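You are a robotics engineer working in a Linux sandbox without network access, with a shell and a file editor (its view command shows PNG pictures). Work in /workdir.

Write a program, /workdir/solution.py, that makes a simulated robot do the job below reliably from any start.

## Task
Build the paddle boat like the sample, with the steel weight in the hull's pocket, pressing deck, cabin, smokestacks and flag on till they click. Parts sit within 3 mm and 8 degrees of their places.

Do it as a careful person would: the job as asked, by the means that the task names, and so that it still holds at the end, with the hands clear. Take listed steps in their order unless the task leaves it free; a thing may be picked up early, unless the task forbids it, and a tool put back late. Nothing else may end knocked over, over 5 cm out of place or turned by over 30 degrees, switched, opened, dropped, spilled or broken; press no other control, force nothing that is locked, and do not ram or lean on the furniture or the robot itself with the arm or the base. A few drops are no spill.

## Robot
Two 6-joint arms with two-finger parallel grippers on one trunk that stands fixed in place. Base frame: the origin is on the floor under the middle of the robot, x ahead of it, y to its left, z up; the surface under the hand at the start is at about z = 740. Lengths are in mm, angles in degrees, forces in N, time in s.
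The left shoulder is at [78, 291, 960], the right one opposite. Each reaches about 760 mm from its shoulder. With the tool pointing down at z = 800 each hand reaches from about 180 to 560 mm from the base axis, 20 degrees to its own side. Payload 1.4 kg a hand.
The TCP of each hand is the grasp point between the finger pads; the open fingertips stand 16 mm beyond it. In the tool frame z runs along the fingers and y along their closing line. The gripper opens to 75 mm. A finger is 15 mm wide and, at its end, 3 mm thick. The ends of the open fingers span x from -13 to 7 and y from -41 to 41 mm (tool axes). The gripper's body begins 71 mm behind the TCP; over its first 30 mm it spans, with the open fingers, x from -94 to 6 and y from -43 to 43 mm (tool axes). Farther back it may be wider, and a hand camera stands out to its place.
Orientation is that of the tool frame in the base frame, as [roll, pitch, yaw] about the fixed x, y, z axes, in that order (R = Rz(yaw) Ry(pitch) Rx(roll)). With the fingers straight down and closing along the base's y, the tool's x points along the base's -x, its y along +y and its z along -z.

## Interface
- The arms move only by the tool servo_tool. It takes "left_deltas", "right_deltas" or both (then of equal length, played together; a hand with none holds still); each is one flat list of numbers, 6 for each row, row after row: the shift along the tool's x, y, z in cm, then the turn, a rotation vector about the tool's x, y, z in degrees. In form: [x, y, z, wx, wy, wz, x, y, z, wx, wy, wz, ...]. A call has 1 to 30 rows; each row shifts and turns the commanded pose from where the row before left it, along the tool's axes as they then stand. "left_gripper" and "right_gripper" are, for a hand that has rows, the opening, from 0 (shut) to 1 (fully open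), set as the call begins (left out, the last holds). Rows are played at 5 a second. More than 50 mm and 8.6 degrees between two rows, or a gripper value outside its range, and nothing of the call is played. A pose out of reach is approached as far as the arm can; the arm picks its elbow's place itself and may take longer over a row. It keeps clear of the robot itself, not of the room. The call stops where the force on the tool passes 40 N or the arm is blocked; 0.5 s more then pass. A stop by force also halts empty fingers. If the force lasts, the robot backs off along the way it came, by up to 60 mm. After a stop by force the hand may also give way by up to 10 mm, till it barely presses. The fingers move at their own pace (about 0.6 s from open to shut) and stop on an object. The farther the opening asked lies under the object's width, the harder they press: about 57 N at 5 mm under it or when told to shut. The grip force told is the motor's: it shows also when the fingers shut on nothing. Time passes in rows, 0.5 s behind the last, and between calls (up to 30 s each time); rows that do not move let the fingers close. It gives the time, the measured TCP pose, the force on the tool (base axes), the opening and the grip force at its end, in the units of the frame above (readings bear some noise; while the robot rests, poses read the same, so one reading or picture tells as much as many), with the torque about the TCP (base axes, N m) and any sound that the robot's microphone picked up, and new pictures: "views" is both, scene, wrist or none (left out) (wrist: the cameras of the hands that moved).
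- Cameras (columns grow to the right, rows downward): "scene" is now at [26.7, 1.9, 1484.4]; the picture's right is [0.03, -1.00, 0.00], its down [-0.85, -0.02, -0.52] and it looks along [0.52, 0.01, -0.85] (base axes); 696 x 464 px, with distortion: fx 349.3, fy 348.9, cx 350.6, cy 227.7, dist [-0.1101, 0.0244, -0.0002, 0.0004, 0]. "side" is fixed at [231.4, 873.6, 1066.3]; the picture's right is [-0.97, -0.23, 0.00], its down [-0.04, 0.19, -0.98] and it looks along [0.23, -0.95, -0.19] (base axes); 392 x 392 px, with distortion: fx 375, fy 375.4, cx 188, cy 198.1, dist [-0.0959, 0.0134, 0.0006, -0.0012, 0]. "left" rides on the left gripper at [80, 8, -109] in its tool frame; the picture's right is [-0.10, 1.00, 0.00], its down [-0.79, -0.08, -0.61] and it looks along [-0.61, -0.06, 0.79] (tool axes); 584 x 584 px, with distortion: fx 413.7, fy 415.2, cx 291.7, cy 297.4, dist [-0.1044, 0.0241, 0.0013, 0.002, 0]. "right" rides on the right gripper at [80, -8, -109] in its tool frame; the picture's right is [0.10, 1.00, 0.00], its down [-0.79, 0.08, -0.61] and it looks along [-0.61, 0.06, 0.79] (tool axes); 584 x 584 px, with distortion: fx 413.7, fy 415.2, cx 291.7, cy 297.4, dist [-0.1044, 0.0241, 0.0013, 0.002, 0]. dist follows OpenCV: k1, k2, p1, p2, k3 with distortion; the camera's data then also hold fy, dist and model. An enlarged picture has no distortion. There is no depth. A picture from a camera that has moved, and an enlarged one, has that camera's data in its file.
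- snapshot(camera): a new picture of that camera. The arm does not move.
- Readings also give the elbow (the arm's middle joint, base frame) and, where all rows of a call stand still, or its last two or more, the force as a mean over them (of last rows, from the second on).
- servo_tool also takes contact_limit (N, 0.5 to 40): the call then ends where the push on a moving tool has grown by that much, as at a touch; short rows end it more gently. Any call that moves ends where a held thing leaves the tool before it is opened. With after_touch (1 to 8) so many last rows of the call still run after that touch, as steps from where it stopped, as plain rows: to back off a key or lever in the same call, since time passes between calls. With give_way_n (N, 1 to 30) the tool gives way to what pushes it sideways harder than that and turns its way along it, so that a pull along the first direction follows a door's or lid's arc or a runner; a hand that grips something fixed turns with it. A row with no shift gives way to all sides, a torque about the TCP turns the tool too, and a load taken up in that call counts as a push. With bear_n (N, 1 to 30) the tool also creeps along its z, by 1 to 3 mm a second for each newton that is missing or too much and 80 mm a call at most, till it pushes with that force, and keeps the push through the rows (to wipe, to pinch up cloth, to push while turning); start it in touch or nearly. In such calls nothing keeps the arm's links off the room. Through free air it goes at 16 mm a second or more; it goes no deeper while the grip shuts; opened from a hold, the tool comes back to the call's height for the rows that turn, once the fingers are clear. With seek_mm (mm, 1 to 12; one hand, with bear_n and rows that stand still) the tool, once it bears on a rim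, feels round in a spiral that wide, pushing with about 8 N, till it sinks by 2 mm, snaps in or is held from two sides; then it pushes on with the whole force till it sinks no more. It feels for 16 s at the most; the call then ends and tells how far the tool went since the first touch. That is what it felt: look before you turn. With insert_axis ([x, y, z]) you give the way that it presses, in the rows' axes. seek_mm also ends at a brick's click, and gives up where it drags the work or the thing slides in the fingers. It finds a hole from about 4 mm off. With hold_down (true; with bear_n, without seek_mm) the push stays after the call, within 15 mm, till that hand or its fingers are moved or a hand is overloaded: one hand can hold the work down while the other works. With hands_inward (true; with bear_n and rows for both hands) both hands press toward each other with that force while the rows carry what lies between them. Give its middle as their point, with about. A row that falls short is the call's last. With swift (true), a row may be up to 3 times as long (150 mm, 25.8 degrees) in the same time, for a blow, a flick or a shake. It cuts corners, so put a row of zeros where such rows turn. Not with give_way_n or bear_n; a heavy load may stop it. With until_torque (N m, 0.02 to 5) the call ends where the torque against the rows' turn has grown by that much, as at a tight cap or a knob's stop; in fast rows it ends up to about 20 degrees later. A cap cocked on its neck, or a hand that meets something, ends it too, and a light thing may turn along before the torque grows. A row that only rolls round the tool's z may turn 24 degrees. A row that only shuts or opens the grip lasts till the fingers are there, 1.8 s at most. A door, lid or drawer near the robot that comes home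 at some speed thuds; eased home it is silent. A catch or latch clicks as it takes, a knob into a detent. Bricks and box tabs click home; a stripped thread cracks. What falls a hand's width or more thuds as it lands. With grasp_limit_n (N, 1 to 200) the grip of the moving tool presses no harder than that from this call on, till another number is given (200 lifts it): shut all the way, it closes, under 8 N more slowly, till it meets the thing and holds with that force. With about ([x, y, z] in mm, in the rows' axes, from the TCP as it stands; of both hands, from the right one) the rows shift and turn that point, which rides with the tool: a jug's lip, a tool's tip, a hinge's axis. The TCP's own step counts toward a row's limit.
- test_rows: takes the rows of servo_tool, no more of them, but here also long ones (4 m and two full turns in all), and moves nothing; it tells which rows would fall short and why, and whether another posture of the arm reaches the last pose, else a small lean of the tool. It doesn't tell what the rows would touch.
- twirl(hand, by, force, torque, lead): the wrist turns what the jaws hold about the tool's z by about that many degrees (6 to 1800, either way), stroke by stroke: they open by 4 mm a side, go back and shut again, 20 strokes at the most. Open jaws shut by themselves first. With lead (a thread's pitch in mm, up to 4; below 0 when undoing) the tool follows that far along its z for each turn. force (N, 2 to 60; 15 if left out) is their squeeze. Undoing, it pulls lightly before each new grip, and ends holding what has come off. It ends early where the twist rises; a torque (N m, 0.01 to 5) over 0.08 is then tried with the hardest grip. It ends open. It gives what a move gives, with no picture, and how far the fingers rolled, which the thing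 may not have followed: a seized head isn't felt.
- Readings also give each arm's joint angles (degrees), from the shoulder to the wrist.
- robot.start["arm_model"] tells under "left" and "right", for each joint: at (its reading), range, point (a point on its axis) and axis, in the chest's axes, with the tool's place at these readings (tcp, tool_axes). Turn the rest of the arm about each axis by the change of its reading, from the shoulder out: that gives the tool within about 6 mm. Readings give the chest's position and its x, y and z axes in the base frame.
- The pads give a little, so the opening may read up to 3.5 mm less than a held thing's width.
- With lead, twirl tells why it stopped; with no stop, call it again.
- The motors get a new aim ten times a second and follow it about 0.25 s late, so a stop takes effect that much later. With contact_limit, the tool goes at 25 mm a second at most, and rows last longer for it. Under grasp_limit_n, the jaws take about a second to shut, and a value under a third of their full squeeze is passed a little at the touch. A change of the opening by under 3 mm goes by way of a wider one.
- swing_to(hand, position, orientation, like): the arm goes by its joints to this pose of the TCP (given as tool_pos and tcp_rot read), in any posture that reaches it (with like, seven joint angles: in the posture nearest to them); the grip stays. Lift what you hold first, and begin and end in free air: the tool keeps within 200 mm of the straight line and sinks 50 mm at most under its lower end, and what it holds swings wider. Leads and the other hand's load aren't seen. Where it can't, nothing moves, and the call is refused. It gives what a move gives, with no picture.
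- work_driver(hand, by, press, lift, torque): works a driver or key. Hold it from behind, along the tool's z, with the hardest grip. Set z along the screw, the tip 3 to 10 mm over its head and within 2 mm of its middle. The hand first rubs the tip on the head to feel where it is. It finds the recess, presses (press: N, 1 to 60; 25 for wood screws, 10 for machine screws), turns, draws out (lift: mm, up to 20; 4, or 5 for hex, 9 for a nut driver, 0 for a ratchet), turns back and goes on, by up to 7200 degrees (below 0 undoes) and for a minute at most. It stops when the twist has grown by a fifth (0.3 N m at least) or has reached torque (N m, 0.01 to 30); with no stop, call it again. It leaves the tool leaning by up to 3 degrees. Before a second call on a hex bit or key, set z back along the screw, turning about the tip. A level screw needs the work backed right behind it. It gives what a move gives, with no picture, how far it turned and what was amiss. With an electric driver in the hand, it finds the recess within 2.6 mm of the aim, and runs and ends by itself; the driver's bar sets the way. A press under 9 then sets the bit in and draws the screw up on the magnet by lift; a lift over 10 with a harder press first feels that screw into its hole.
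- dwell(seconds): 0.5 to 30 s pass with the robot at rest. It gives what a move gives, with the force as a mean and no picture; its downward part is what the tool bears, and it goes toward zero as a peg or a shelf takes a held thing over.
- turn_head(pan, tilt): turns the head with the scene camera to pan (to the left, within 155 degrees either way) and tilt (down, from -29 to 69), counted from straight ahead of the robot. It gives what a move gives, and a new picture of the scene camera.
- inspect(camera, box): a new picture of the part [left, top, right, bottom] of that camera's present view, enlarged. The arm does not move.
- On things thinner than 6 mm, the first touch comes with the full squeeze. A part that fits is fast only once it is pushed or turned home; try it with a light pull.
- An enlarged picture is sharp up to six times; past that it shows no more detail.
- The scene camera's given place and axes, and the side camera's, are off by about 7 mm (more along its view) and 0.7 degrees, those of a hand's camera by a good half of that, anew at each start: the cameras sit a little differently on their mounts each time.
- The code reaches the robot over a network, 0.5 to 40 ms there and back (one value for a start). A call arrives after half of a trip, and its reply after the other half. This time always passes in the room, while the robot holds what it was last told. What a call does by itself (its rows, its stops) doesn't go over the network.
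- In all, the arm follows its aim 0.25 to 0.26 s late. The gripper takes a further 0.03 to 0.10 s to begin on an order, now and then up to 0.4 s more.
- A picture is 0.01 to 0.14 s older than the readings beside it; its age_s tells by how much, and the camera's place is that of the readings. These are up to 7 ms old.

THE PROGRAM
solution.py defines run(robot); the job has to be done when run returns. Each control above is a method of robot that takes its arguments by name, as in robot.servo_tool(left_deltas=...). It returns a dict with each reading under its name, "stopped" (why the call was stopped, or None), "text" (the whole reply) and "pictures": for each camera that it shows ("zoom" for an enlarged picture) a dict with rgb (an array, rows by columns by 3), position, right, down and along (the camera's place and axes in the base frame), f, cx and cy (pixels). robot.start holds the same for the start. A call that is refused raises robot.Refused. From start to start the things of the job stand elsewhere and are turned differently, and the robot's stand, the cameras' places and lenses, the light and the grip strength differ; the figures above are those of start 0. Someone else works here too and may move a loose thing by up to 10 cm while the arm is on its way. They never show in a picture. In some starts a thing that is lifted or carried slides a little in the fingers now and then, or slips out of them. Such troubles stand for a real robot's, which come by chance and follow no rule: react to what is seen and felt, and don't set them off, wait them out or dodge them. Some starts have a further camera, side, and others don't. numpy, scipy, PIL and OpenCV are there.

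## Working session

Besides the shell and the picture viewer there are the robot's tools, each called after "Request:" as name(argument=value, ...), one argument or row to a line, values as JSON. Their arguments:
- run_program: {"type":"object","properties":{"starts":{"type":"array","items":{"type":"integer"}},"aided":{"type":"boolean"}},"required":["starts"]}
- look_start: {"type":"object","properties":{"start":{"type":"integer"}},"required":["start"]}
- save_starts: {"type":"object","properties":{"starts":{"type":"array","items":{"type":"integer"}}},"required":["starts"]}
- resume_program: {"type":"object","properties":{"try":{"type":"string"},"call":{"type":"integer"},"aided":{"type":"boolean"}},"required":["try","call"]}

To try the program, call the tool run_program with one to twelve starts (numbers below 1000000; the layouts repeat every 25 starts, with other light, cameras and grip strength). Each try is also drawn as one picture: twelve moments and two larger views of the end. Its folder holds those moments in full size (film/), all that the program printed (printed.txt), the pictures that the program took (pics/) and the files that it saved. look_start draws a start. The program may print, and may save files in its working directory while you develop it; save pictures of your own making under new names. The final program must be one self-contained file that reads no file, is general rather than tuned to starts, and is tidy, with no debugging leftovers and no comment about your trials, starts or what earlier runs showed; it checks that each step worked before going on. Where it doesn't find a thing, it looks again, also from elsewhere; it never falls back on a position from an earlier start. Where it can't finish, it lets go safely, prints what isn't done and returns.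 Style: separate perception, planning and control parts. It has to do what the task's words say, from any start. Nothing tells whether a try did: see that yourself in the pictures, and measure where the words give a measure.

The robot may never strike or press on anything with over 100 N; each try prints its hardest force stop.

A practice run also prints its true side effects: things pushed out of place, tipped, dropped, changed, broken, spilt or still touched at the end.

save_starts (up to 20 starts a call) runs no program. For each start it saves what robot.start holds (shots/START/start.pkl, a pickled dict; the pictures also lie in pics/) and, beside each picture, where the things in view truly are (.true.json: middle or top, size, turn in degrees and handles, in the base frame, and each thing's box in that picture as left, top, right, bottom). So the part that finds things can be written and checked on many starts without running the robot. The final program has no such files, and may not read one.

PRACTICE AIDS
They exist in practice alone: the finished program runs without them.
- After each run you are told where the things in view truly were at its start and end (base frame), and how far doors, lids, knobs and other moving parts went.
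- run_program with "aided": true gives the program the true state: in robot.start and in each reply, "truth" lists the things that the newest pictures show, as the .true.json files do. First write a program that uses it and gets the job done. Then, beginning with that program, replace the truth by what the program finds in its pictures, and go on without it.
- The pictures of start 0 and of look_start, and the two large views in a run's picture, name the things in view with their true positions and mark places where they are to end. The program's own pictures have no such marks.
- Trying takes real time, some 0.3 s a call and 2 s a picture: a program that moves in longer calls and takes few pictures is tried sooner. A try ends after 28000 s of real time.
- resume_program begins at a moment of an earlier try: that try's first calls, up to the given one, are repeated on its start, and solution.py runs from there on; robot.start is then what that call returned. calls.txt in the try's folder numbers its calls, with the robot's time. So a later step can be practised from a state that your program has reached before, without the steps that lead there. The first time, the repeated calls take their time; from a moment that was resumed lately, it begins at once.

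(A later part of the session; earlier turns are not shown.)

Request:
run_program(
  starts=[369,342,294,377,378,379,380,381,382,383,384,385],
  aided=false,
)

```text
start 369: the program ran to its end; ended at 393 s after 213 calls; force stops 0; side effects: none; picture: runs/064_start369/film.png
truly, at the start (base frame, mm): steel weight middle [448.0, -39.0, 757.0], turned -125.0 degrees; paddle wheel axle middle [473.0, 351.0, 770.0], turned -19.0 degrees; orange life ring middle [540.0, -305.0, 757.0], turned -99.0 degrees; white deck middle [617.0, 341.0, 764.0], turned 123.0 degrees; yellow cabin middle [469.0, 122.0, 768.0], turned 175.0 degrees; red smokestack middle [689.0, 146.0, 765.0], turned 142.0 degrees; red smokestack middle [426.0, -202.0, 749.0], turned -92.0 degrees; green flag middle [666.0, -74.0, 775.0], turned -153.0 degrees; red pennant middle [470.0, 495.0, 782.0], turned -90.0 degrees; red pennant middle [470.0, 558.0, 782.0], turned -90.0 degrees; yellow hopper middle [540.0, 498.0, 773.0], turned -90.0 degrees; purple pail middle [472.0, 632.0, 766.0], turned -90.0 degrees; green sieve middle [532.0, 593.0, 760.0], turned -90.0 degrees; sample boat middle [645.0, -193.0, 793.0], turned -90.0 degrees; white catch pan middle [480.0, 705.0, 760.0], turned -2.0 degrees; sample mill middle [643.0, 539.0, 878.0], turned -90.0 degrees
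truly, at the end (base frame, mm): steel weight middle [574.0, 76.0, 761.0], turned -90.0 degrees; paddle wheel axle middle [574.0, 74.0, 772.0], turned -90.0 degrees; orange life ring middle [540.0, -305.0, 757.0], turned -99.0 degrees; white deck middle [576.0, 241.0, 777.0], turned -151.0 degrees; yellow cabin middle [490.0, 210.0, 768.0], turned -170.0 degrees; red smokestack middle [689.0, 146.0, 765.0], turned 142.0 degrees; red smokestack middle [426.0, -202.0, 749.0], turned -92.0 degrees; green flag middle [666.0, -74.0, 775.0], turned -153.0 degrees
Setback: the deck is not where it was.
Setback: the deck is not where it was.
Setback: the deck is not where it was.
Setback: the deck is not where it was.
Setback: the deck is not where it was.
Setback: the deck is not where it was.
Setback: the deck is not where it was.
Setback: the deck is not where it was.
Setback: the deck is not where it was.
Stopped: the deck could not be fitted.
Not done: deck, life ring, cabin, smokestack, smokestack, flag.

start 342: the program ran to its end; ended at 601 s after 403 calls; force stops 0; side effects: none; picture: runs/064_start342/film.png
truly, at the start (base frame, mm): steel weight middle [497.0, 50.0, 757.0], turned 36.0 degrees; paddle wheel axle middle [552.0, 264.0, 770.0], turned 65.0 degrees; orange life ring middle [541.0, -199.0, 757.0], turned 75.0 degrees; white deck middle [695.0, 236.0, 764.0], turned -93.0 degrees; yellow cabin middle [478.0, 163.0, 765.0], turned 64.0 degrees; red smokestack middle [526.0, -317.0, 765.0], turned 63.0 degrees; red smokestack middle [617.0, -120.0, 765.0], turned -125.0 degrees; green flag middle [587.0, -312.0, 775.0], turned 30.0 degrees; blue hull middle [625.0, 6.0, 766.0], turned -90.0 degrees; boat work board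 middle [618.0, 0.0, 750.0], turned -90.0 degrees
truly, at the end (base frame, mm): steel weight middle [625.0, 26.0, 761.0], turned 90.0 degrees; paddle wheel axle middle [627.0, 24.0, 772.0], turned 90.0 degrees; orange life ring middle [624.0, 66.0, 788.0], turned 94.0 degrees; white deck middle [625.0, 6.0, 788.0], turned -90.0 degrees; yellow cabin middle [625.0, 13.0, 799.0], turned 90.0 degrees; red smokestack middle [625.0, -2.0, 821.0], turned 111.0 degrees; red smokestack middle [625.0, 28.0, 821.0], turned -111.0 degrees; green flag middle [625.0, -46.0, 807.0], turned -91.0 degrees
The boat is built.

start 294: the program ran to its end; ended at 474 s after 296 calls; force stops 0; side effects: none; picture: runs/064_start294/film.png
truly, at the start (base frame, mm): steel weight middle [448.0, -39.0, 757.0], turned -125.0 degrees; paddle wheel axle middle [473.0, 351.0, 770.0], turned -19.0 degrees; orange life ring middle [540.0, -305.0, 757.0], turned -99.0 degrees; white deck middle [617.0, 341.0, 764.0], turned 123.0 degrees; yellow cabin middle [469.0, 122.0, 768.0], turned 175.0 degrees; red smokestack middle [689.0, 146.0, 765.0], turned 142.0 degrees; red smokestack middle [426.0, -202.0, 749.0], turned -92.0 degrees; green flag middle [666.0, -74.0, 775.0], turned -153.0 degrees; red pennant middle [470.0, 495.0, 782.0], turned -90.0 degrees; red pennant middle [470.0, 558.0, 782.0], turned -90.0 degrees; yellow hopper middle [540.0, 498.0, 773.0], turned -90.0 degrees; purple pail middle [472.0, 632.0, 766.0], turned -90.0 degrees; green sieve middle [532.0, 593.0, 760.0], turned -90.0 degrees; white catch pan middle [480.0, 705.0, 760.0], turned -2.0 degrees; sample mill middle [643.0, 539.0, 878.0], turned -90.0 degrees; sample boat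 middle [645.0, -193.0, 793.0], turned -90.0 degrees
truly, at the end (base frame, mm): steel weight middle [574.0, 75.0, 761.0], turned -90.0 degrees; paddle wheel axle middle [576.0, 75.0, 772.0], turned -90.0 degrees; orange life ring middle [575.0, 117.0, 788.0], turned -26.0 degrees; white deck middle [575.0, 56.0, 788.0], turned -90.0 degrees; yellow cabin middle [575.0, 63.0, 799.0], turned -90.0 degrees; red smokestack middle [575.0, 78.0, 821.0], turned 143.0 degrees; red smokestack middle [575.0, 48.0, 821.0], turned -162.0 degrees; green flag middle [575.0, 4.0, 807.0], turned -89.0 degrees
Setback: the cabin is not where it was.
The boat is built.

start 377: the program ran to its end; ended at 410 s after 253 calls; force stops 0; side effects: none; picture: runs/064_start377/film.png
truly, at the start (base frame, mm): steel weight middle [599.0, -260.0, 753.0], turned 109.0 degrees; paddle wheel axle middle [568.0, 59.0, 765.0], turned -157.0 degrees; orange life ring middle [281.0, -250.0, 757.0], turned 170.0 degrees; white deck middle [599.0, -169.0, 764.0], turned -41.0 degrees; yellow cabin middle [475.0, -351.0, 768.0], turned 30.0 degrees; red smokestack middle [353.0, -228.0, 765.0], turned 155.0 degrees; red smokestack middle [181.0, -471.0, 765.0], turned 65.0 degrees; green flag middle [409.0, -368.0, 775.0], turned 148.0 degrees; sample boat middle [284.0, -487.0, 793.0], turned -135.0 degrees; blue hull middle [411.0, -261.0, 766.0], turned -135.0 degrees; boat work board middle [401.0, -260.0, 750.0], turned -135.0 degrees
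truly, at the end (base frame, mm): steel weight middle [425.0, -248.0, 761.0], turned -135.0 degrees; paddle wheel axle middle [424.0, -247.0, 772.0], turned 45.0 degrees; orange life ring middle [454.0, -219.0, 788.0], turned 167.0 degrees; white deck middle [411.0, -260.0, 788.0], turned -136.0 degrees; yellow cabin middle [416.0, -256.0, 799.0], turned 44.0 degrees; red smokestack middle [427.0, -245.0, 821.0], turned 123.0 degrees; red smokestack middle [406.0, -266.0, 821.0], turned 109.0 degrees; green flag middle [374.0, -297.0, 807.0], turned -136.0 degrees; sample boat middle [284.0, -487.0, 793.0], turned -135.0 degrees; blue hull middle [411.0, -260.0, 766.0], turned -136.0 degrees
The boat is built.

start 378: the program ran to its end; ended at 374 s after 254 calls; force stops 0; side effects: none; picture: runs/064_start378/film.png
truly, at the start (base frame, mm): steel weight middle [354.0, -148.0, 757.0], turned 38.0 degrees; paddle wheel axle middle [449.0, 219.0, 770.0], turned 89.0 degrees; orange life ring middle [321.0, -305.0, 745.0], turned -32.0 degrees; white deck middle [603.0, 6.0, 762.0], turned 77.0 degrees; yellow cabin middle [349.0, 226.0, 768.0], turned 169.0 degrees; red smokestack middle [473.0, 27.0, 765.0], turned 60.0 degrees; red smokestack middle [422.0, -450.0, 765.0], turned -42.0 degrees; green flag middle [389.0, -238.0, 775.0], turned -7.0 degrees; red pennant middle [370.0, 345.0, 782.0], turned -90.0 degrees; red pennant middle [370.0, 408.0, 782.0], turned -90.0 degrees; yellow hopper middle [440.0, 348.0, 773.0], turned -90.0 degrees; purple pail middle [372.0, 482.0, 766.0], turned -90.0 degrees; green sieve middle [432.0, 443.0, 760.0], turned -90.0 degrees; sample mill middle [543.0, 389.0, 878.0], turned -90.0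 degrees; white catch pan middle [380.0, 555.0, 760.0], turned -2.0 degrees; sample boat middle [545.0, -343.0, 793.0], turned -90.0 degrees
truly, at the end (base frame, mm): steel weight middle [474.0, -73.0, 761.0], turned 90.0 degrees; paddle wheel axle middle [474.0, -75.0, 772.0], turned 90.0 degrees; orange life ring middle [474.0, -34.0, 788.0], turned -104.0 degrees; white deck middle [474.0, -93.0, 788.0], turned -90.0 degrees; yellow cabin middle [474.0, -86.0, 799.0], turned 90.0 degrees; red smokestack middle [474.0, -71.0, 821.0], turned 44.0 degrees; red smokestack middle [474.0, -101.0, 821.0], turned 46.0 degrees; green flag middle [474.0, -145.0, 807.0], turned -89.0 degrees; red pennant middle [370.0, 345.0, 782.0], turned -90.0 degrees; sample mill middle [543.0, 389.0, 878.0], turned -90.0 degrees; red pennant middle [370.0, 408.0, 782.0], turned -90.0 degrees; yellow hopper middle [440.0, 348.0, 773.0], turned -90.0 degrees; purple pail middle [372.0, 482.0, 766.0], turned -90.0 degrees; green sieve middle [432.0, 443.0, 760.0], turned -90.0 degrees
The boat is built.

start 379: the program ran to its end; ended at 479 s after 305 calls; force stops 0; side effects: none; picture: runs/064_start379/film.png
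truly, at the start (base frame, mm): steel weight middle [464.0, 35.0, 757.0], turned -87.0 degrees; paddle wheel axle middle [481.0, 318.0, 770.0], turned -140.0 degrees; orange life ring middle [648.0, 38.0, 757.0], turned -43.0 degrees; white deck middle [678.0, 233.0, 764.0], turned 105.0 degrees; yellow cabin middle [451.0, 214.0, 768.0], turned 41.0 degrees; red smokestack middle [448.0, -216.0, 765.0], turned 132.0 degrees; red smokestack middle [514.0, -267.0, 765.0], turned -155.0 degrees; green flag middle [496.0, -204.0, 775.0], turned -48.0 degrees; blue hull middle [575.0, 56.0, 766.0], turned -90.0 degrees; boat work board middle [568.0, 50.0, 750.0], turned -90.0 degrees
truly, at the end (base frame, mm): steel weight middle [574.0, 77.0, 761.0], turned -90.0 degrees; paddle wheel axle middle [576.0, 76.0, 772.0], turned -90.0 degrees; orange life ring middle [574.0, 117.0, 788.0], turned -59.0 degrees; white deck middle [574.0, 57.0, 788.0], turned -90.0 degrees; yellow cabin middle [574.0, 64.0, 799.0], turned 90.0 degrees; red smokestack middle [574.0, 79.0, 821.0], turned 159.0 degrees; red smokestack middle [574.0, 49.0, 821.0], turned -122.0 degrees; green flag middle [574.0, 5.0, 807.0], turned -89.0 degrees
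Setback: stopped in row 1 (left hand): the held thing left the tool; the commanded pose is now the measured one.
The boat is built.

start 380: the program ran to its end; ended at 371 s after 245 calls; force stops 0; side effects: none; picture: runs/064_start380/film.png
truly, at the start (base frame, mm): steel weight middle [383.0, 78.0, 757.0], turned -111.0 degrees; paddle wheel axle middle [455.0, 319.0, 769.0], turned -118.0 degrees; orange life ring middle [344.0, -87.0, 757.0], turned 146.0 degrees; white deck middle [551.0, 151.0, 764.0], turned 108.0 degrees; yellow cabin middle [571.0, -1.0, 768.0], turned -4.0 degrees; red smokestack middle [373.0, 17.0, 765.0], turned 120.0 degrees; red smokestack middle [456.0, -311.0, 765.0], turned 64.0 degrees; green flag middle [334.0, -210.0, 775.0], turned -174.0 degrees; blue hull middle [475.0, -44.0, 766.0], turned -90.0 degrees; sample boat middle [545.0, -293.0, 793.0], turned -90.0 degrees; boat work board middle [468.0, -50.0, 750.0], turned -90.0 degrees; red pennant middle [370.0, 395.0, 782.0], turned -90.0 degrees; yellow hopper middle [440.0, 398.0, 773.0], turned -90.0 degrees; red pennant middle [370.0, 458.0, 782.0], turned -90.0 degrees; sample mill middle [543.0, 439.0, 878.0], turned -90.0 degrees
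truly, at the end (base frame, mm): steel weight middle [474.0, -24.0, 761.0], turned -91.0 degrees; paddle wheel axle middle [474.0, -23.0, 772.0], turned -90.0 degrees; orange life ring middle [474.0, 16.0, 788.0], turned 158.0 degrees; white deck middle [474.0, -43.0, 788.0], turned -90.0 degrees; yellow cabin middle [474.0, -36.0, 799.0], turned -91.0 degrees; red smokestack middle [475.0, -21.0, 821.0], turned 104.0 degrees; red smokestack middle [474.0, -51.0, 821.0], turned 123.0 degrees; green flag middle [474.0, -95.0, 807.0], turned -91.0 degrees; red pennant middle [370.0, 395.0, 782.0], turned -90.0 degrees; yellow hopper middle [440.0, 398.0, 773.0], turned -90.0 degrees; sample mill middle [543.0, 439.0, 878.0], turned -90.0 degrees; red pennant middle [370.0, 458.0, 782.0], turned -90.0 degrees
The boat is built.

start 381: the program ran to its end; ended at 357 s after 236 calls; force stops 0; side effects: none; picture: runs/064_start381/film.png
truly, at the start (base frame, mm): steel weight middle [384.0, 196.0, 757.0], turned -21.0 degrees; paddle wheel axle middle [309.0, 313.0, 770.0], turned -17.0 degrees; orange life ring middle [335.0, -225.0, 757.0], turned 157.0 degrees; white deck middle [495.0, 236.0, 764.0], turned -93.0 degrees; yellow cabin middle [506.0, 55.0, 768.0], turned 102.0 degrees; red smokestack middle [505.0, 129.0, 765.0], turned 134.0 degrees; red smokestack middle [265.0, 162.0, 753.0], turned 35.0 degrees; green flag middle [321.0, -337.0, 775.0], turned -147.0 degrees; blue hull middle [425.0, 6.0, 766.0], turned -90.0 degrees; boat work board middle [418.0, 0.0, 750.0], turned -90.0 degrees; sample boat middle [495.0, -243.0, 793.0], turned -90.0 degrees; yellow hopper middle [390.0, 448.0, 773.0], turned -90.0 degrees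; red pennant middle [320.0, 445.0, 782.0], turned -90.0 degrees; sample mill middle [493.0, 489.0, 878.0], turned -90.0 degrees; red pennant middle [320.0, 508.0, 782.0], turned -90.0 degrees; green sieve middle [382.0, 543.0, 760.0], turned -90.0 degrees
truly, at the end (base frame, mm): steel weight middle [424.0, 25.0, 761.0], turned -90.0 degrees; paddle wheel axle middle [424.0, 25.0, 772.0], turned 90.0 degrees; orange life ring middle [424.0, 67.0, 788.0], turned -161.0 degrees; white deck middle [424.0, 6.0, 788.0], turned -90.0 degrees; yellow cabin middle [424.0, 13.0, 799.0], turned 90.0 degrees; red smokestack middle [424.0, 28.0, 821.0], turned 123.0 degrees; red smokestack middle [424.0, -2.0, 821.0], turned 21.0 degrees; green flag middle [425.0, -46.0, 807.0], turned -90.0 degrees; sample mill middle [493.0, 489.0, 878.0], turned -90.0 degrees; red pennant middle [320.0, 445.0, 782.0], turned -90.0 degrees; yellow hopper middle [390.0, 448.0, 773.0], turned -90.0 degrees; sample boat middle [495.0, -243.0, 793.0], turned -90.0 degrees
Setback: the paddle wheel axle is not where it was.
The boat is built.

start 382: the program ran to its end; ended at 371 s after 253 calls; force stops 0; side effects: none; picture: runs/064_start382/film.png
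truly, at the start (base frame, mm): steel weight middle [364.0, -68.0, 745.0], turned -71.0 degrees; paddle wheel axle middle [482.0, 217.0, 771.0], turned 47.0 degrees; orange life ring middle [435.0, -164.0, 757.0], turned 68.0 degrees; white deck middle [595.0, 136.0, 764.0], turned -93.0 degrees; yellow cabin middle [503.0, 51.0, 768.0], turned -49.0 degrees; red smokestack middle [413.0, -359.0, 765.0], turned -163.0 degrees; red smokestack middle [431.0, 42.0, 765.0], turned -122.0 degrees; green flag middle [396.0, -245.0, 775.0], turned 103.0 degrees; red pennant middle [420.0, 408.0, 782.0], turned -90.0 degrees; purple pail middle [422.0, 482.0, 766.0], turned -90.0 degrees; red pennant middle [420.0, 345.0, 782.0], turned -90.0 degrees; white catch pan middle [430.0, 555.0, 760.0], turned -2.0 degrees; green sieve middle [482.0, 443.0, 760.0], turned -90.0 degrees; yellow hopper middle [490.0, 348.0, 773.0], turned -90.0 degrees; blue hull middle [525.0, -94.0, 766.0], turned -90.0 degrees; boat work board middle [518.0, -100.0, 750.0], turned -90.0 degrees
truly, at the end (base frame, mm): steel weight middle [525.0, -74.0, 761.0], turned 90.0 degrees; paddle wheel axle middle [524.0, -75.0, 772.0], turned 91.0 degrees; orange life ring middle [524.0, -33.0, 788.0], turned 83.0 degrees; white deck middle [525.0, -94.0, 788.0], turned -89.0 degrees; yellow cabin middle [525.0, -87.0, 799.0], turned -90.0 degrees; red smokestack middle [525.0, -102.0, 821.0], turned -84.0 degrees; red smokestack middle [525.0, -72.0, 821.0], turned -139.0 degrees; green flag middle [526.0, -146.0, 807.0], turned -89.0 degrees; red pennant middle [420.0, 345.0, 782.0], turned -90.0 degrees; red pennant middle [420.0, 408.0, 782.0], turned -90.0 degrees; yellow hopper middle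 [490.0, 348.0, 773.0], turned -90.0 degrees
Setback: the cabin is not where it was.
The boat is built.

start 383: the program ran to its end; ended at 363 s after 248 calls; force stops 0; side effects: none; picture: runs/064_start383/film.png
truly, at the start (base frame, mm): steel weight middle [460.0, 27.0, 757.0], turned -175.0 degrees; paddle wheel axle middle [421.0, 378.0, 770.0], turned -69.0 degrees; orange life ring middle [610.0, 56.0, 757.0], turned 174.0 degrees; white deck middle [457.0, 247.0, 764.0], turned -116.0 degrees; yellow cabin middle [598.0, 153.0, 768.0], turned 80.0 degrees; red smokestack middle [510.0, -206.0, 765.0], turned -130.0 degrees; red smokestack middle [473.0, -52.0, 765.0], turned -45.0 degrees; green flag middle [432.0, -281.0, 775.0], turned -167.0 degrees; blue hull middle [525.0, 56.0, 766.0], turned -90.0 degrees; boat work board middle [518.0, 50.0, 750.0], turned -90.0 degrees; sample boat middle [595.0, -193.0, 793.0], turned -90.0 degrees; red pennant middle [420.0, 495.0, 782.0], turned -90.0 degrees; yellow hopper middle [490.0, 498.0, 773.0], turned -90.0 degrees
truly, at the end (base frame, mm): steel weight middle [524.0, 76.0, 761.0], turned 90.0 degrees; paddle wheel axle middle [525.0, 75.0, 772.0], turned -90.0 degrees; orange life ring middle [524.0, 116.0, 788.0], turned 171.0 degrees; white deck middle [524.0, 56.0, 788.0], turned -90.0 degrees; yellow cabin middle [524.0, 63.0, 799.0], turned 90.0 degrees; red smokestack middle [524.0, 48.0, 821.0], turned -85.0 degrees; red smokestack middle [524.0, 78.0, 821.0], turned -33.0 degrees; green flag middle [524.0, 5.0, 807.0], turned -90.0 degrees
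The boat is built.

start 384: the program ran to its end; ended at 396 s after 279 calls; force stops 0; side effects: none; picture: runs/064_start384/film.png
truly, at the start (base frame, mm): steel weight middle [594.0, -15.0, 757.0], turned -51.0 degrees; paddle wheel axle middle [511.0, 351.0, 770.0], turned 87.0 degrees; orange life ring middle [353.0, -262.0, 757.0], turned 28.0 degrees; white deck middle [577.0, 227.0, 764.0], turned -118.0 degrees; yellow cabin middle [371.0, 343.0, 768.0], turned 76.0 degrees; red smokestack middle [458.0, 201.0, 765.0], turned -56.0 degrees; red smokestack middle [353.0, 35.0, 765.0], turned 66.0 degrees; green flag middle [439.0, -220.0, 775.0], turned -7.0 degrees; red pennant middle [370.0, 445.0, 782.0], turned -90.0 degrees; red pennant middle [370.0, 508.0, 782.0], turned -90.0 degrees; purple pail middle [372.0, 582.0, 766.0], turned -90.0 degrees; yellow hopper middle [440.0, 448.0, 773.0], turned -90.0 degrees; green sieve middle [432.0, 543.0, 760.0], turned -90.0 degrees; sample mill middle [543.0, 489.0, 878.0], turned -90.0 degrees; blue hull middle [475.0, 6.0, 766.0], turned -90.0 degrees; boat work board middle [468.0, 0.0, 750.0], turned -90.0 degrees
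truly, at the end (base frame, mm): steel weight middle [474.0, 27.0, 761.0], turned -90.0 degrees; paddle wheel axle middle [474.0, 27.0, 772.0], turned 89.0 degrees; orange life ring middle [475.0, 67.0, 788.0], turned 62.0 degrees; white deck middle [474.0, 7.0, 788.0], turned -90.0 degrees; yellow cabin middle [474.0, 14.0, 799.0], turned -90.0 degrees; red smokestack middle [474.0, -1.0, 821.0], turned -99.0 degrees; red smokestack middle [474.0, 29.0, 821.0], turned 82.0 degrees; green flag middle [474.0, -45.0, 807.0], turned -89.0 degrees; red pennant middle [370.0, 445.0, 782.0], turned -90.0 degrees; yellow hopper middle [440.0, 448.0, 773.0], turned -90.0 degrees; sample mill middle [543.0, 489.0, 878.0], turned -90.0 degrees
The boat is built.

start 385: the program ran to its end; ended at 424 s after 284 calls; force stops 0; side effects: none; picture: runs/064_start385/film.png
truly, at the start (base frame, mm): steel weight middle [572.0, 122.0, 757.0], turned 119.0 degrees; paddle wheel axle middle [357.0, 326.0, 770.0], turned 176.0 degrees; orange life ring middle [459.0, -270.0, 757.0], turned 150.0 degrees; white deck middle [494.0, 246.0, 764.0], turned -24.0 degrees; yellow cabin middle [625.0, 225.0, 756.0], turned -89.0 degrees; red smokestack middle [415.0, 50.0, 765.0], turned 141.0 degrees; red smokestack middle [343.0, 151.0, 765.0], turned -168.0 degrees; green flag middle [552.0, -38.0, 775.0], turned 120.0 degrees; blue hull middle [475.0, 56.0, 766.0], turned -90.0 degrees; red pennant middle [370.0, 495.0, 782.0], turned -90.0 degrees; boat work board middle [468.0, 50.0, 750.0], turned -90.0 degrees; yellow hopper middle [440.0, 498.0, 773.0], turned -90.0 degrees; red pennant middle [370.0, 558.0, 782.0], turned -90.0 degrees; sample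 boat middle [545.0, -193.0, 793.0], turned -90.0 degrees; sample mill middle [543.0, 539.0, 878.0], turned -90.0 degrees; green sieve middle [432.0, 593.0, 760.0], turned -90.0 degrees
truly, at the end (base frame, mm): steel weight middle [474.0, 76.0, 761.0], turned 89.0 degrees; paddle wheel axle middle [474.0, 76.0, 772.0], turned 89.0 degrees; orange life ring middle [477.0, 116.0, 788.0], turned -149.0 degrees; white deck middle [475.0, 57.0, 788.0], turned -91.0 degrees; yellow cabin middle [475.0, 64.0, 799.0], turned -90.0 degrees; red smokestack middle [475.0, 79.0, 821.0], turned -93.0 degrees; red smokestack middle [475.0, 49.0, 821.0], turned 162.0 degrees; green flag middle [474.0, 5.0, 807.0], turned -90.0 degrees
Setback: the smokestack is not where it was.
The boat is built.
```

```bash
cd /workdir; cp final.py solution.py
```

```text
(no output)
```

```bash
cd /workdir; awk '$1>=95' runs/064_start369/log.txt | grep -v "nudge\|camera\|placed\|checkpoint" | cut -c1-190 | head -90; cat ov.py
```

```text
 95   166 sight steel weight 0.97 [ 0.1 -0.1 -0.3  1.1 -0.3 -0.4] [77.5 91. ]
 95   166 RESULT steel weight [0.5 0.2 0. ] 0.90 clicked False
 95   166 PLAN paddle wheel axle left 3.44 final True w 6 30.00 30.00 [-293.6 -101.7   17.8] tilt [31.4 30. ]
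 95   166 route 3 32.00
 97   172 sight paddle wheel axle 0.94 [0.6 2.4 0.1 0.3 0.  0.1] [90.3]
 99   173 sight paddle wheel axle 0.95 [0.1 0.4 0.1 0.  0.1 0.1] [91.5]
103   178 gripped 4.80 6
104   180 route 3 32.00
106   185 sight paddle wheel axle 0.93 [ 0.3  0.1  0.1 -0.1 -0.   0.1] [92.5 95.7]
108   186 sight paddle wheel axle 0.95 [-0.  0.  0.  0.  0. -0.] [94.9 97.7]
108   186 lined 4.78 [-0.4  0.9  0.2  0.4 -0.4  0.2]
110   188 sight paddle wheel axle 0.95 [ 0. -0.  0. -0.  0. -0.] [94.7 98.5]
110   188 sunk 0.80 [0. 0.] [-0.5 -2.5 21.5 -0.6  0.5 -0.2] [0.1 0.  0.7]
112   192 sight paddle wheel axle 0.95 [-0.   0.  -0.  -0.1 -0.  -0. ] [93.2 92.1]
112   192 lowered [ 1.  -1.1  0.1  0.  -0.3  0.2] [ 0.3 -0.2  2.6]
113   192 sight paddle wheel axle 0.95 [-0.  0. -0. -0. -0.  0.] [93.2 93.3]
116   195 sight paddle wheel axle 0.94 [-0.2  0.3 -0.5  0.1  0.1 -0.6] [91.8 92.7]
116   195 RESULT paddle wheel axle [ 0.8 -0.8 -0.4] 0.48 clicked False
116   195 PLAN deck left 5.99 final False w 8 32.00 32.00 [-284.2   43.    11.7] tilt [39.9 35. ]
116   195 route 3 32.00
118   204 sight deck 0.91 [ 1.8 -1.1  0.4 -0.5  0.3 -0.3] [90.7 79.2 62.6]
120   206 sight deck 0.93 [ 0.3 -0.4 -0.1 -0.1  0.  -0. ] [92.5 77.2 57.5]
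123   210 gripped 6.40 8
124   211 route 3 22.00
126   219 spot 969 0
128   221 sight deck 0.84 [-0.3  0.1  1.1  1.9 -0.   0.1] [82.2]
132   226 sight deck 0.46 [-2.1 -2.6 -0.1 -0.1 -1.7 -1.3] [46.3]
132   226 route 1 32.00
134   230 sight deck 0.43 [-0.1  7.6  0.5  1.1 -0.6  6.5] [43.3 78.9]
135   230 >> taken
135   230 search None deck 0.41 [-176.4   10.9   12. ]
136   230 sight deck 0.44 [-0.  -0.4  0.3  0.4 -0.6 -0.7] [43.5 82.3]
136   230 search 5.00 deck 0.88 [-185.7    1.8   24.4]
136   230 search 27.60 deck 0.46 [-190.9   -1.8   36. ]
136   230 SETBACK Setback('the deck is not where it was') 
136   230 route 1 32.00
142   239 head 0.85
142   239   found cabin 0.91 [-153.3  -84.5   15.8] lean 1 up 1.0
142   239   found smokestack 0.92 [ 257.  -149.4   -2.7] lean 0 up 0.0
142   239   found smokestack 0.91 [-89.4 114.5  13.4] lean 0 up 1.0
142   239   found life ring 0.87 [359.8 -36.1   5. ] lean 0 up 1.0
142   239   found flag 0.84 [129.8  90.5  23.5] lean 0 up 1.0
142   239   found deck 0.63 [-191.7   16.1   12. ] lean 0 up 1.0
142   239 PLAN deck left 3.34 final True w 44 68.00 68.00 [-191.7   16.1   12. ] tilt [35.1 35. ]
142   239 route 1 32.00
144   246 sight deck 0.30 [6.2 8.8 0.5 0.1 0.  9.2] [30.2 80.9 51.1]
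145   246 >> taken
145   246 SETBACK Setback('the deck is not where it was') 
145   246 route 1 32.00
151   256 head 0.84
151   256   found cabin 0.91 [-153.3  -84.4   15.8] lean 1 up 1.0
151   256   found smokestack 0.92 [ 257.  -149.4   -2.7] lean 0 up 0.0
151   256   found smokestack 0.91 [-89.4 114.5  13.4] lean 0 up 1.0
151   256   found life ring 0.88 [359.7 -36.1   5. ] lean 0 up 1.0
151   256   found flag 0.84 [129.8  90.5  23.5] lean 0 up 1.0
151   256   found deck 0.63 [-191.6   16.    11.9] lean 0 up 1.0
151   256 PLAN deck left 3.74 final True w 44 68.00 68.00 [-191.6   16.    11.9] tilt [35.1 35. ]
151   256 route 1 32.00
153   268 sight deck 0.31 [5.7 8.9 0.5 0.1 0.  9.1] [30.9 81.4 55.3]
154   268 >> taken
154   268 search None deck 0.42 [-173.8   10.6   12.5]
155   268 sight deck 0.45 [-1.2  1.5  0.5 -0.1 -0.8  0.8] [45.1 76.7 63.8]
155   268 SETBACK Setback('the deck is not where it was') 
155   268 route 1 32.00
161   277 head 0.84
161   277   found cabin 0.90 [-153.3  -84.4   15.8] lean 1 up 1.0
161   277   found smokestack 0.92 [ 257.  -149.4   -2.7] lean 0 up 0.0
161   277   found smokestack 0.91 [-89.3 114.6  13.4] lean 0 up 1.0
161   277   found life ring 0.87 [359.7 -36.1   5. ] lean 0 up 1.0
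161   277   found flag 0.84 [129.8  90.5  23.5] lean 0 up 1.0
161   277   found deck 0.63 [-191.4   15.7   11.9] lean 0 up 1.0
161   277 PLAN deck left 4.14 final True w 44 68.00 68.00 [-191.4   15.7   11.9] tilt [35.1 35. ]
161   277 route 1 32.00
163   288 sight deck 0.31 [ 5.5  8.6  0.6  0.1 -0.1  8.9] [31.  73.2 47.2]
164   288 >> taken
164   288 SETBACK Setback('the deck is not where it was') 
164   288 route 1 32.00
170   297 head 0.83
170   297   found cabin 0.91 [-153.3  -84.4   15.8] lean 1 up 1.0
170   297   found smokestack 0.92 [ 257.  -149.4   -2.7] lean 0 up 0.0
170   297   found smokestack 0.91 [-89.4 114.5  13.4] lean 0 up 1.0
170   297   found life ring 0.88 [359.7 -36.1   5. ] lean 0 up 1.0
170   297   found flag 0.85 [129.8  90.5  23.5] lean 0 up 1.0
170   297   found deck 0.63 [-191.4   15.6   11.9] lean 0 up 1.0
170   297 PLAN deck left 4.54 final True w 44 68.00 68.00 [-191.4   15.6   11.9] tilt [35.1 35. ]
170   297 route 1 32.00
172   308 sight deck 0.29 [ 4.8  9.2  0.4 -0.1 -0.3  7.2] [29.2 81.9 42.9]
173   308 >> taken
173   308 search None deck 0.42 [-173.8    9.9   12.4]
174   308 sight deck 0.45 [-1.4  1.3  0.6  0.  -1.   0.6] [45.  76.6 64.1]
import cv2,glob,sys
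sys.path.insert(0,'dev')
from tools0 import sheet
ims=[];run=None
for a in sys.argv[1:]:
    if '_' in a: run=a;continue
    fs=sorted(glob.glob('runs/%s*/o[0-9]*'%run),key=lambda f:abs(int(f.split('/')[-1][1:4])-int(a)));ims.append(cv2.imread(fs[0]))
sheet(ims,3 if len(ims)>4 else 2,400 if len(ims)>4 else 500)
```

View /workdir/runs/064_start369/film.png

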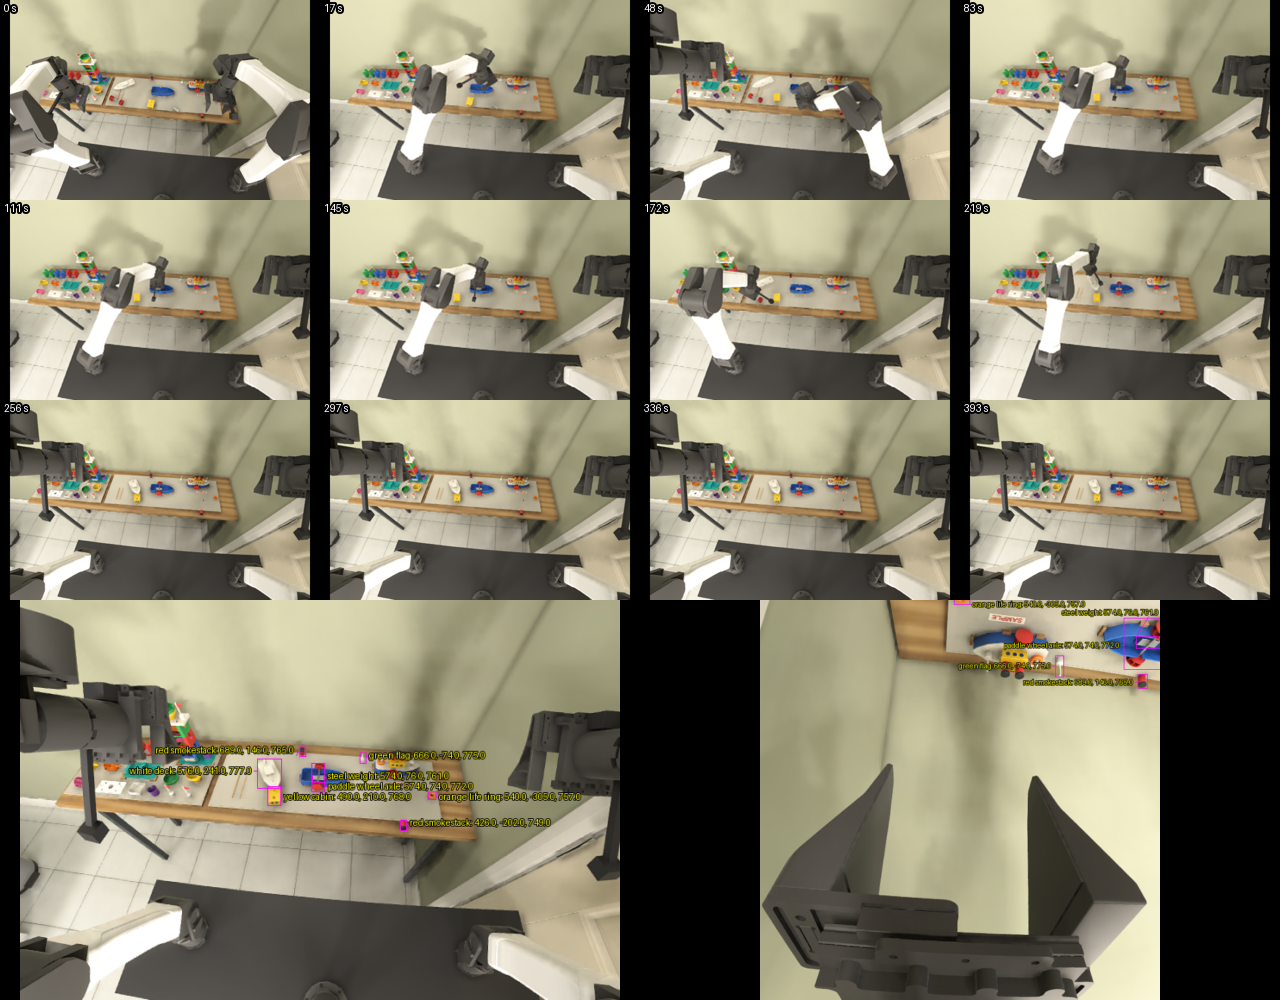

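```bash
cd /workdir; python ov.py 064_start369 10 118 126 128 132 135; ls runs/064_start369/o*; awk '$1<=40' runs/064_start369/log.txt | grep "found\|PLAN"; grep -n "^    def \|^def \|^class " dev/plan.py
```

```text
runs/064_start369/o010_survey.jpg
runs/064_start369/o012_boats.jpg
runs/064_start369/o012_mount.jpg
runs/064_start369/o014_boats.jpg
runs/064_start369/o017_boats.jpg
runs/064_start369/o020_boats.jpg
runs/064_start369/o020_mount.jpg
runs/064_start369/o022_boats.jpg
runs/064_start369/o025_boats.jpg
runs/064_start369/o028_steel_weight.jpg
runs/064_start369/o030_steel_weight.jpg
runs/064_start369/o035_steel_weight.jpg
runs/064_start369/o040_steel_weight.jpg
runs/064_start369/o042_steel_weight.jpg
runs/064_start369/o044_steel_weight.jpg
runs/064_start369/o045_steel_weight.jpg
runs/064_start369/o049_steel_weight.jpg
runs/064_start369/o051_steel_weight.jpg
runs/064_start369/o055_steel_weight.jpg
runs/064_start369/o059_steel_weight.jpg
runs/064_start369/o063_steel_weight.jpg
runs/064_start369/o067_steel_weight.jpg
runs/064_start369/o071_steel_weight.jpg
runs/064_start369/o074_steel_weight.jpg
runs/064_start369/o078_steel_weight.jpg
runs/064_start369/o082_steel_weight.jpg
runs/064_start369/o085_steel_weight.jpg
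runs/064_start369/o089_steel_weight.jpg
runs/064_start369/o091_steel_weight.jpg
runs/064_start369/o092_steel_weight.jpg
runs/064_start369/o095_steel_weight.jpg
runs/064_start369/o097_paddle_wheel_axle.jpg
runs/064_start369/o099_paddle_wheel_axle.jpg
runs/064_start369/o106_paddle_wheel_axle.jpg
runs/064_start369/o108_paddle_wheel_axle.jpg
runs/064_start369/o110_paddle_wheel_axle.jpg
runs/064_start369/o112_paddle_wheel_axle.jpg
runs/064_start369/o113_paddle_wheel_axle.jpg
runs/064_start369/o116_paddle_wheel_axle.jpg
runs/064_start369/o118_deck.jpg
runs/064_start369/o120_deck.jpg
runs/064_start369/o126_spot.jpg
runs/064_start369/o128_deck.jpg
runs/064_start369/o132_deck.jpg
runs/064_start369/o134_deck.jpg
runs/064_start369/o135_search.jpg
runs/064_start369/o136_deck.jpg
runs/064_start369/o142_survey.jpg
runs/064_start369/o144_deck.jpg
runs/064_start369/o145_search.jpg
runs/064_start369/o151_survey.jpg
runs/064_start369/o153_deck.jpg
runs/064_start369/o154_search.jpg
runs/064_start369/o155_deck.jpg
runs/064_start369/o161_survey.jpg
runs/064_start369/o163_deck.jpg
runs/064_start369/o164_search.jpg
runs/064_start369/o170_survey.jpg
runs/064_start369/o172_deck.jpg
runs/064_start369/o173_search.jpg
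runs/064_start369/o174_deck.jpg
runs/064_start369/o180_survey.jpg
runs/064_start369/o182_deck.jpg
runs/064_start369/o183_search.jpg
runs/064_start369/o189_survey.jpg
runs/064_start369/o191_deck.jpg
runs/064_start369/o192_search.jpg
runs/064_start369/o193_deck.jpg
runs/064_start369/o199_survey.jpg
runs/064_start369/o201_deck.jpg
runs/064_start369/o202_search.jpg
runs/064_start369/o203_deck.jpg
runs/064_start369/o209_survey.jpg
runs/064_start369/o211_deck.jpg
runs/064_start369/o212_search.jpg
 10     9   found cabin 0.85 [ -65.5 -105.9   15.8] lean 0 up 1.0
 10     9   found paddle wheel axle 0.88 [-293.6 -101.7   17.8] lean 0 up 1.0
 10     9   found smokestack 0.92 [ 257.4 -149.3   -2.7] lean 0 up 0.0
 10     9   found smokestack 0.91 [-89.2 114.   13.4] lean 0 up 1.0
 10     9   found life ring 0.85 [359.8 -35.8   5. ] lean 0 up 1.0
 10     9   found flag 0.86 [129.9  90.4  23.5] lean 0 up 1.0
 10     9   found deck 0.93 [-284.2   43.    11.7] lean 0 up 1.0
 10     9   found steel weight 0.99 [  94.9 -127.7    5.5] lean 0 up 1.0
 25    58 PLAN steel weight left 4.90 final True w 40 64.00 64.00 [  94.9 -127.7    5.5] tilt [30. 30.]
24:class Grip:
32:def grips(kind):
50:def tilt_of(tools):
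56:def landings(kind, rest_index):
75:def box_points(low, high):
79:def gripper_gap(points, opening):
91:def gripper_balls(opening):
101:def body_gap(points):
111:class Space:
114:    def __init__(self, scene, arms, without=None):
121:    def around(self, points, radii):
125:    def room(self, arm, q, tool, opening, part=None, carried=None):
148:    def clear(self, arm, way, opening, carried, margin):
167:    def route(self, arm, goal, opening, carried=None):
196:def hand_costs(arm, tools, rise, fine):
214:class Site:
223:class Stop:
232:class Transfer:
242:def in_order(costs, limit):
247:class Planner:
250:    def __init__(self, scene, arms, part, failed=(), least_room=LEAST_ROOM):
261:    def lying(self, pose):
266:    def landing(self, pose, rest_index):
271:    def seat(self, pose):
277:    def rough_costs(self, site, wanted=True):
286:    def stop(self, site, hand, row, costs):
299:    def rate(self, arm, grip, pose, rest, seated):
327:    def true_costs(self, site):
332:    def between(self, start, end, limit=np.inf):
347:    def open_sites(self, rest_indices):
363:    def transfer(self, seat):
373:    def clearance(self):
381:    def few_best(self, site):
390:    def stations(self, end):
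402:    def least_through(self, costs, sites):
406:    def through(self, start, sites, rests, going_on, limit=np.inf):
418:    def fetch(self, start, uprights, rests, to_seat):
428:    def set_aside(self, transfer):
441:def can_press(arm, q):
445:def corner_starts(space, arm, seat):
462:def viewpoints(space, arm, target, distance, margin):
482:class Aim:
485:    def __init__(self, view, play):
491:    def chances(self, spot, blur):
494:    def best(self):
497:    def landed(self, error):
501:    def missed(self, spot):
```

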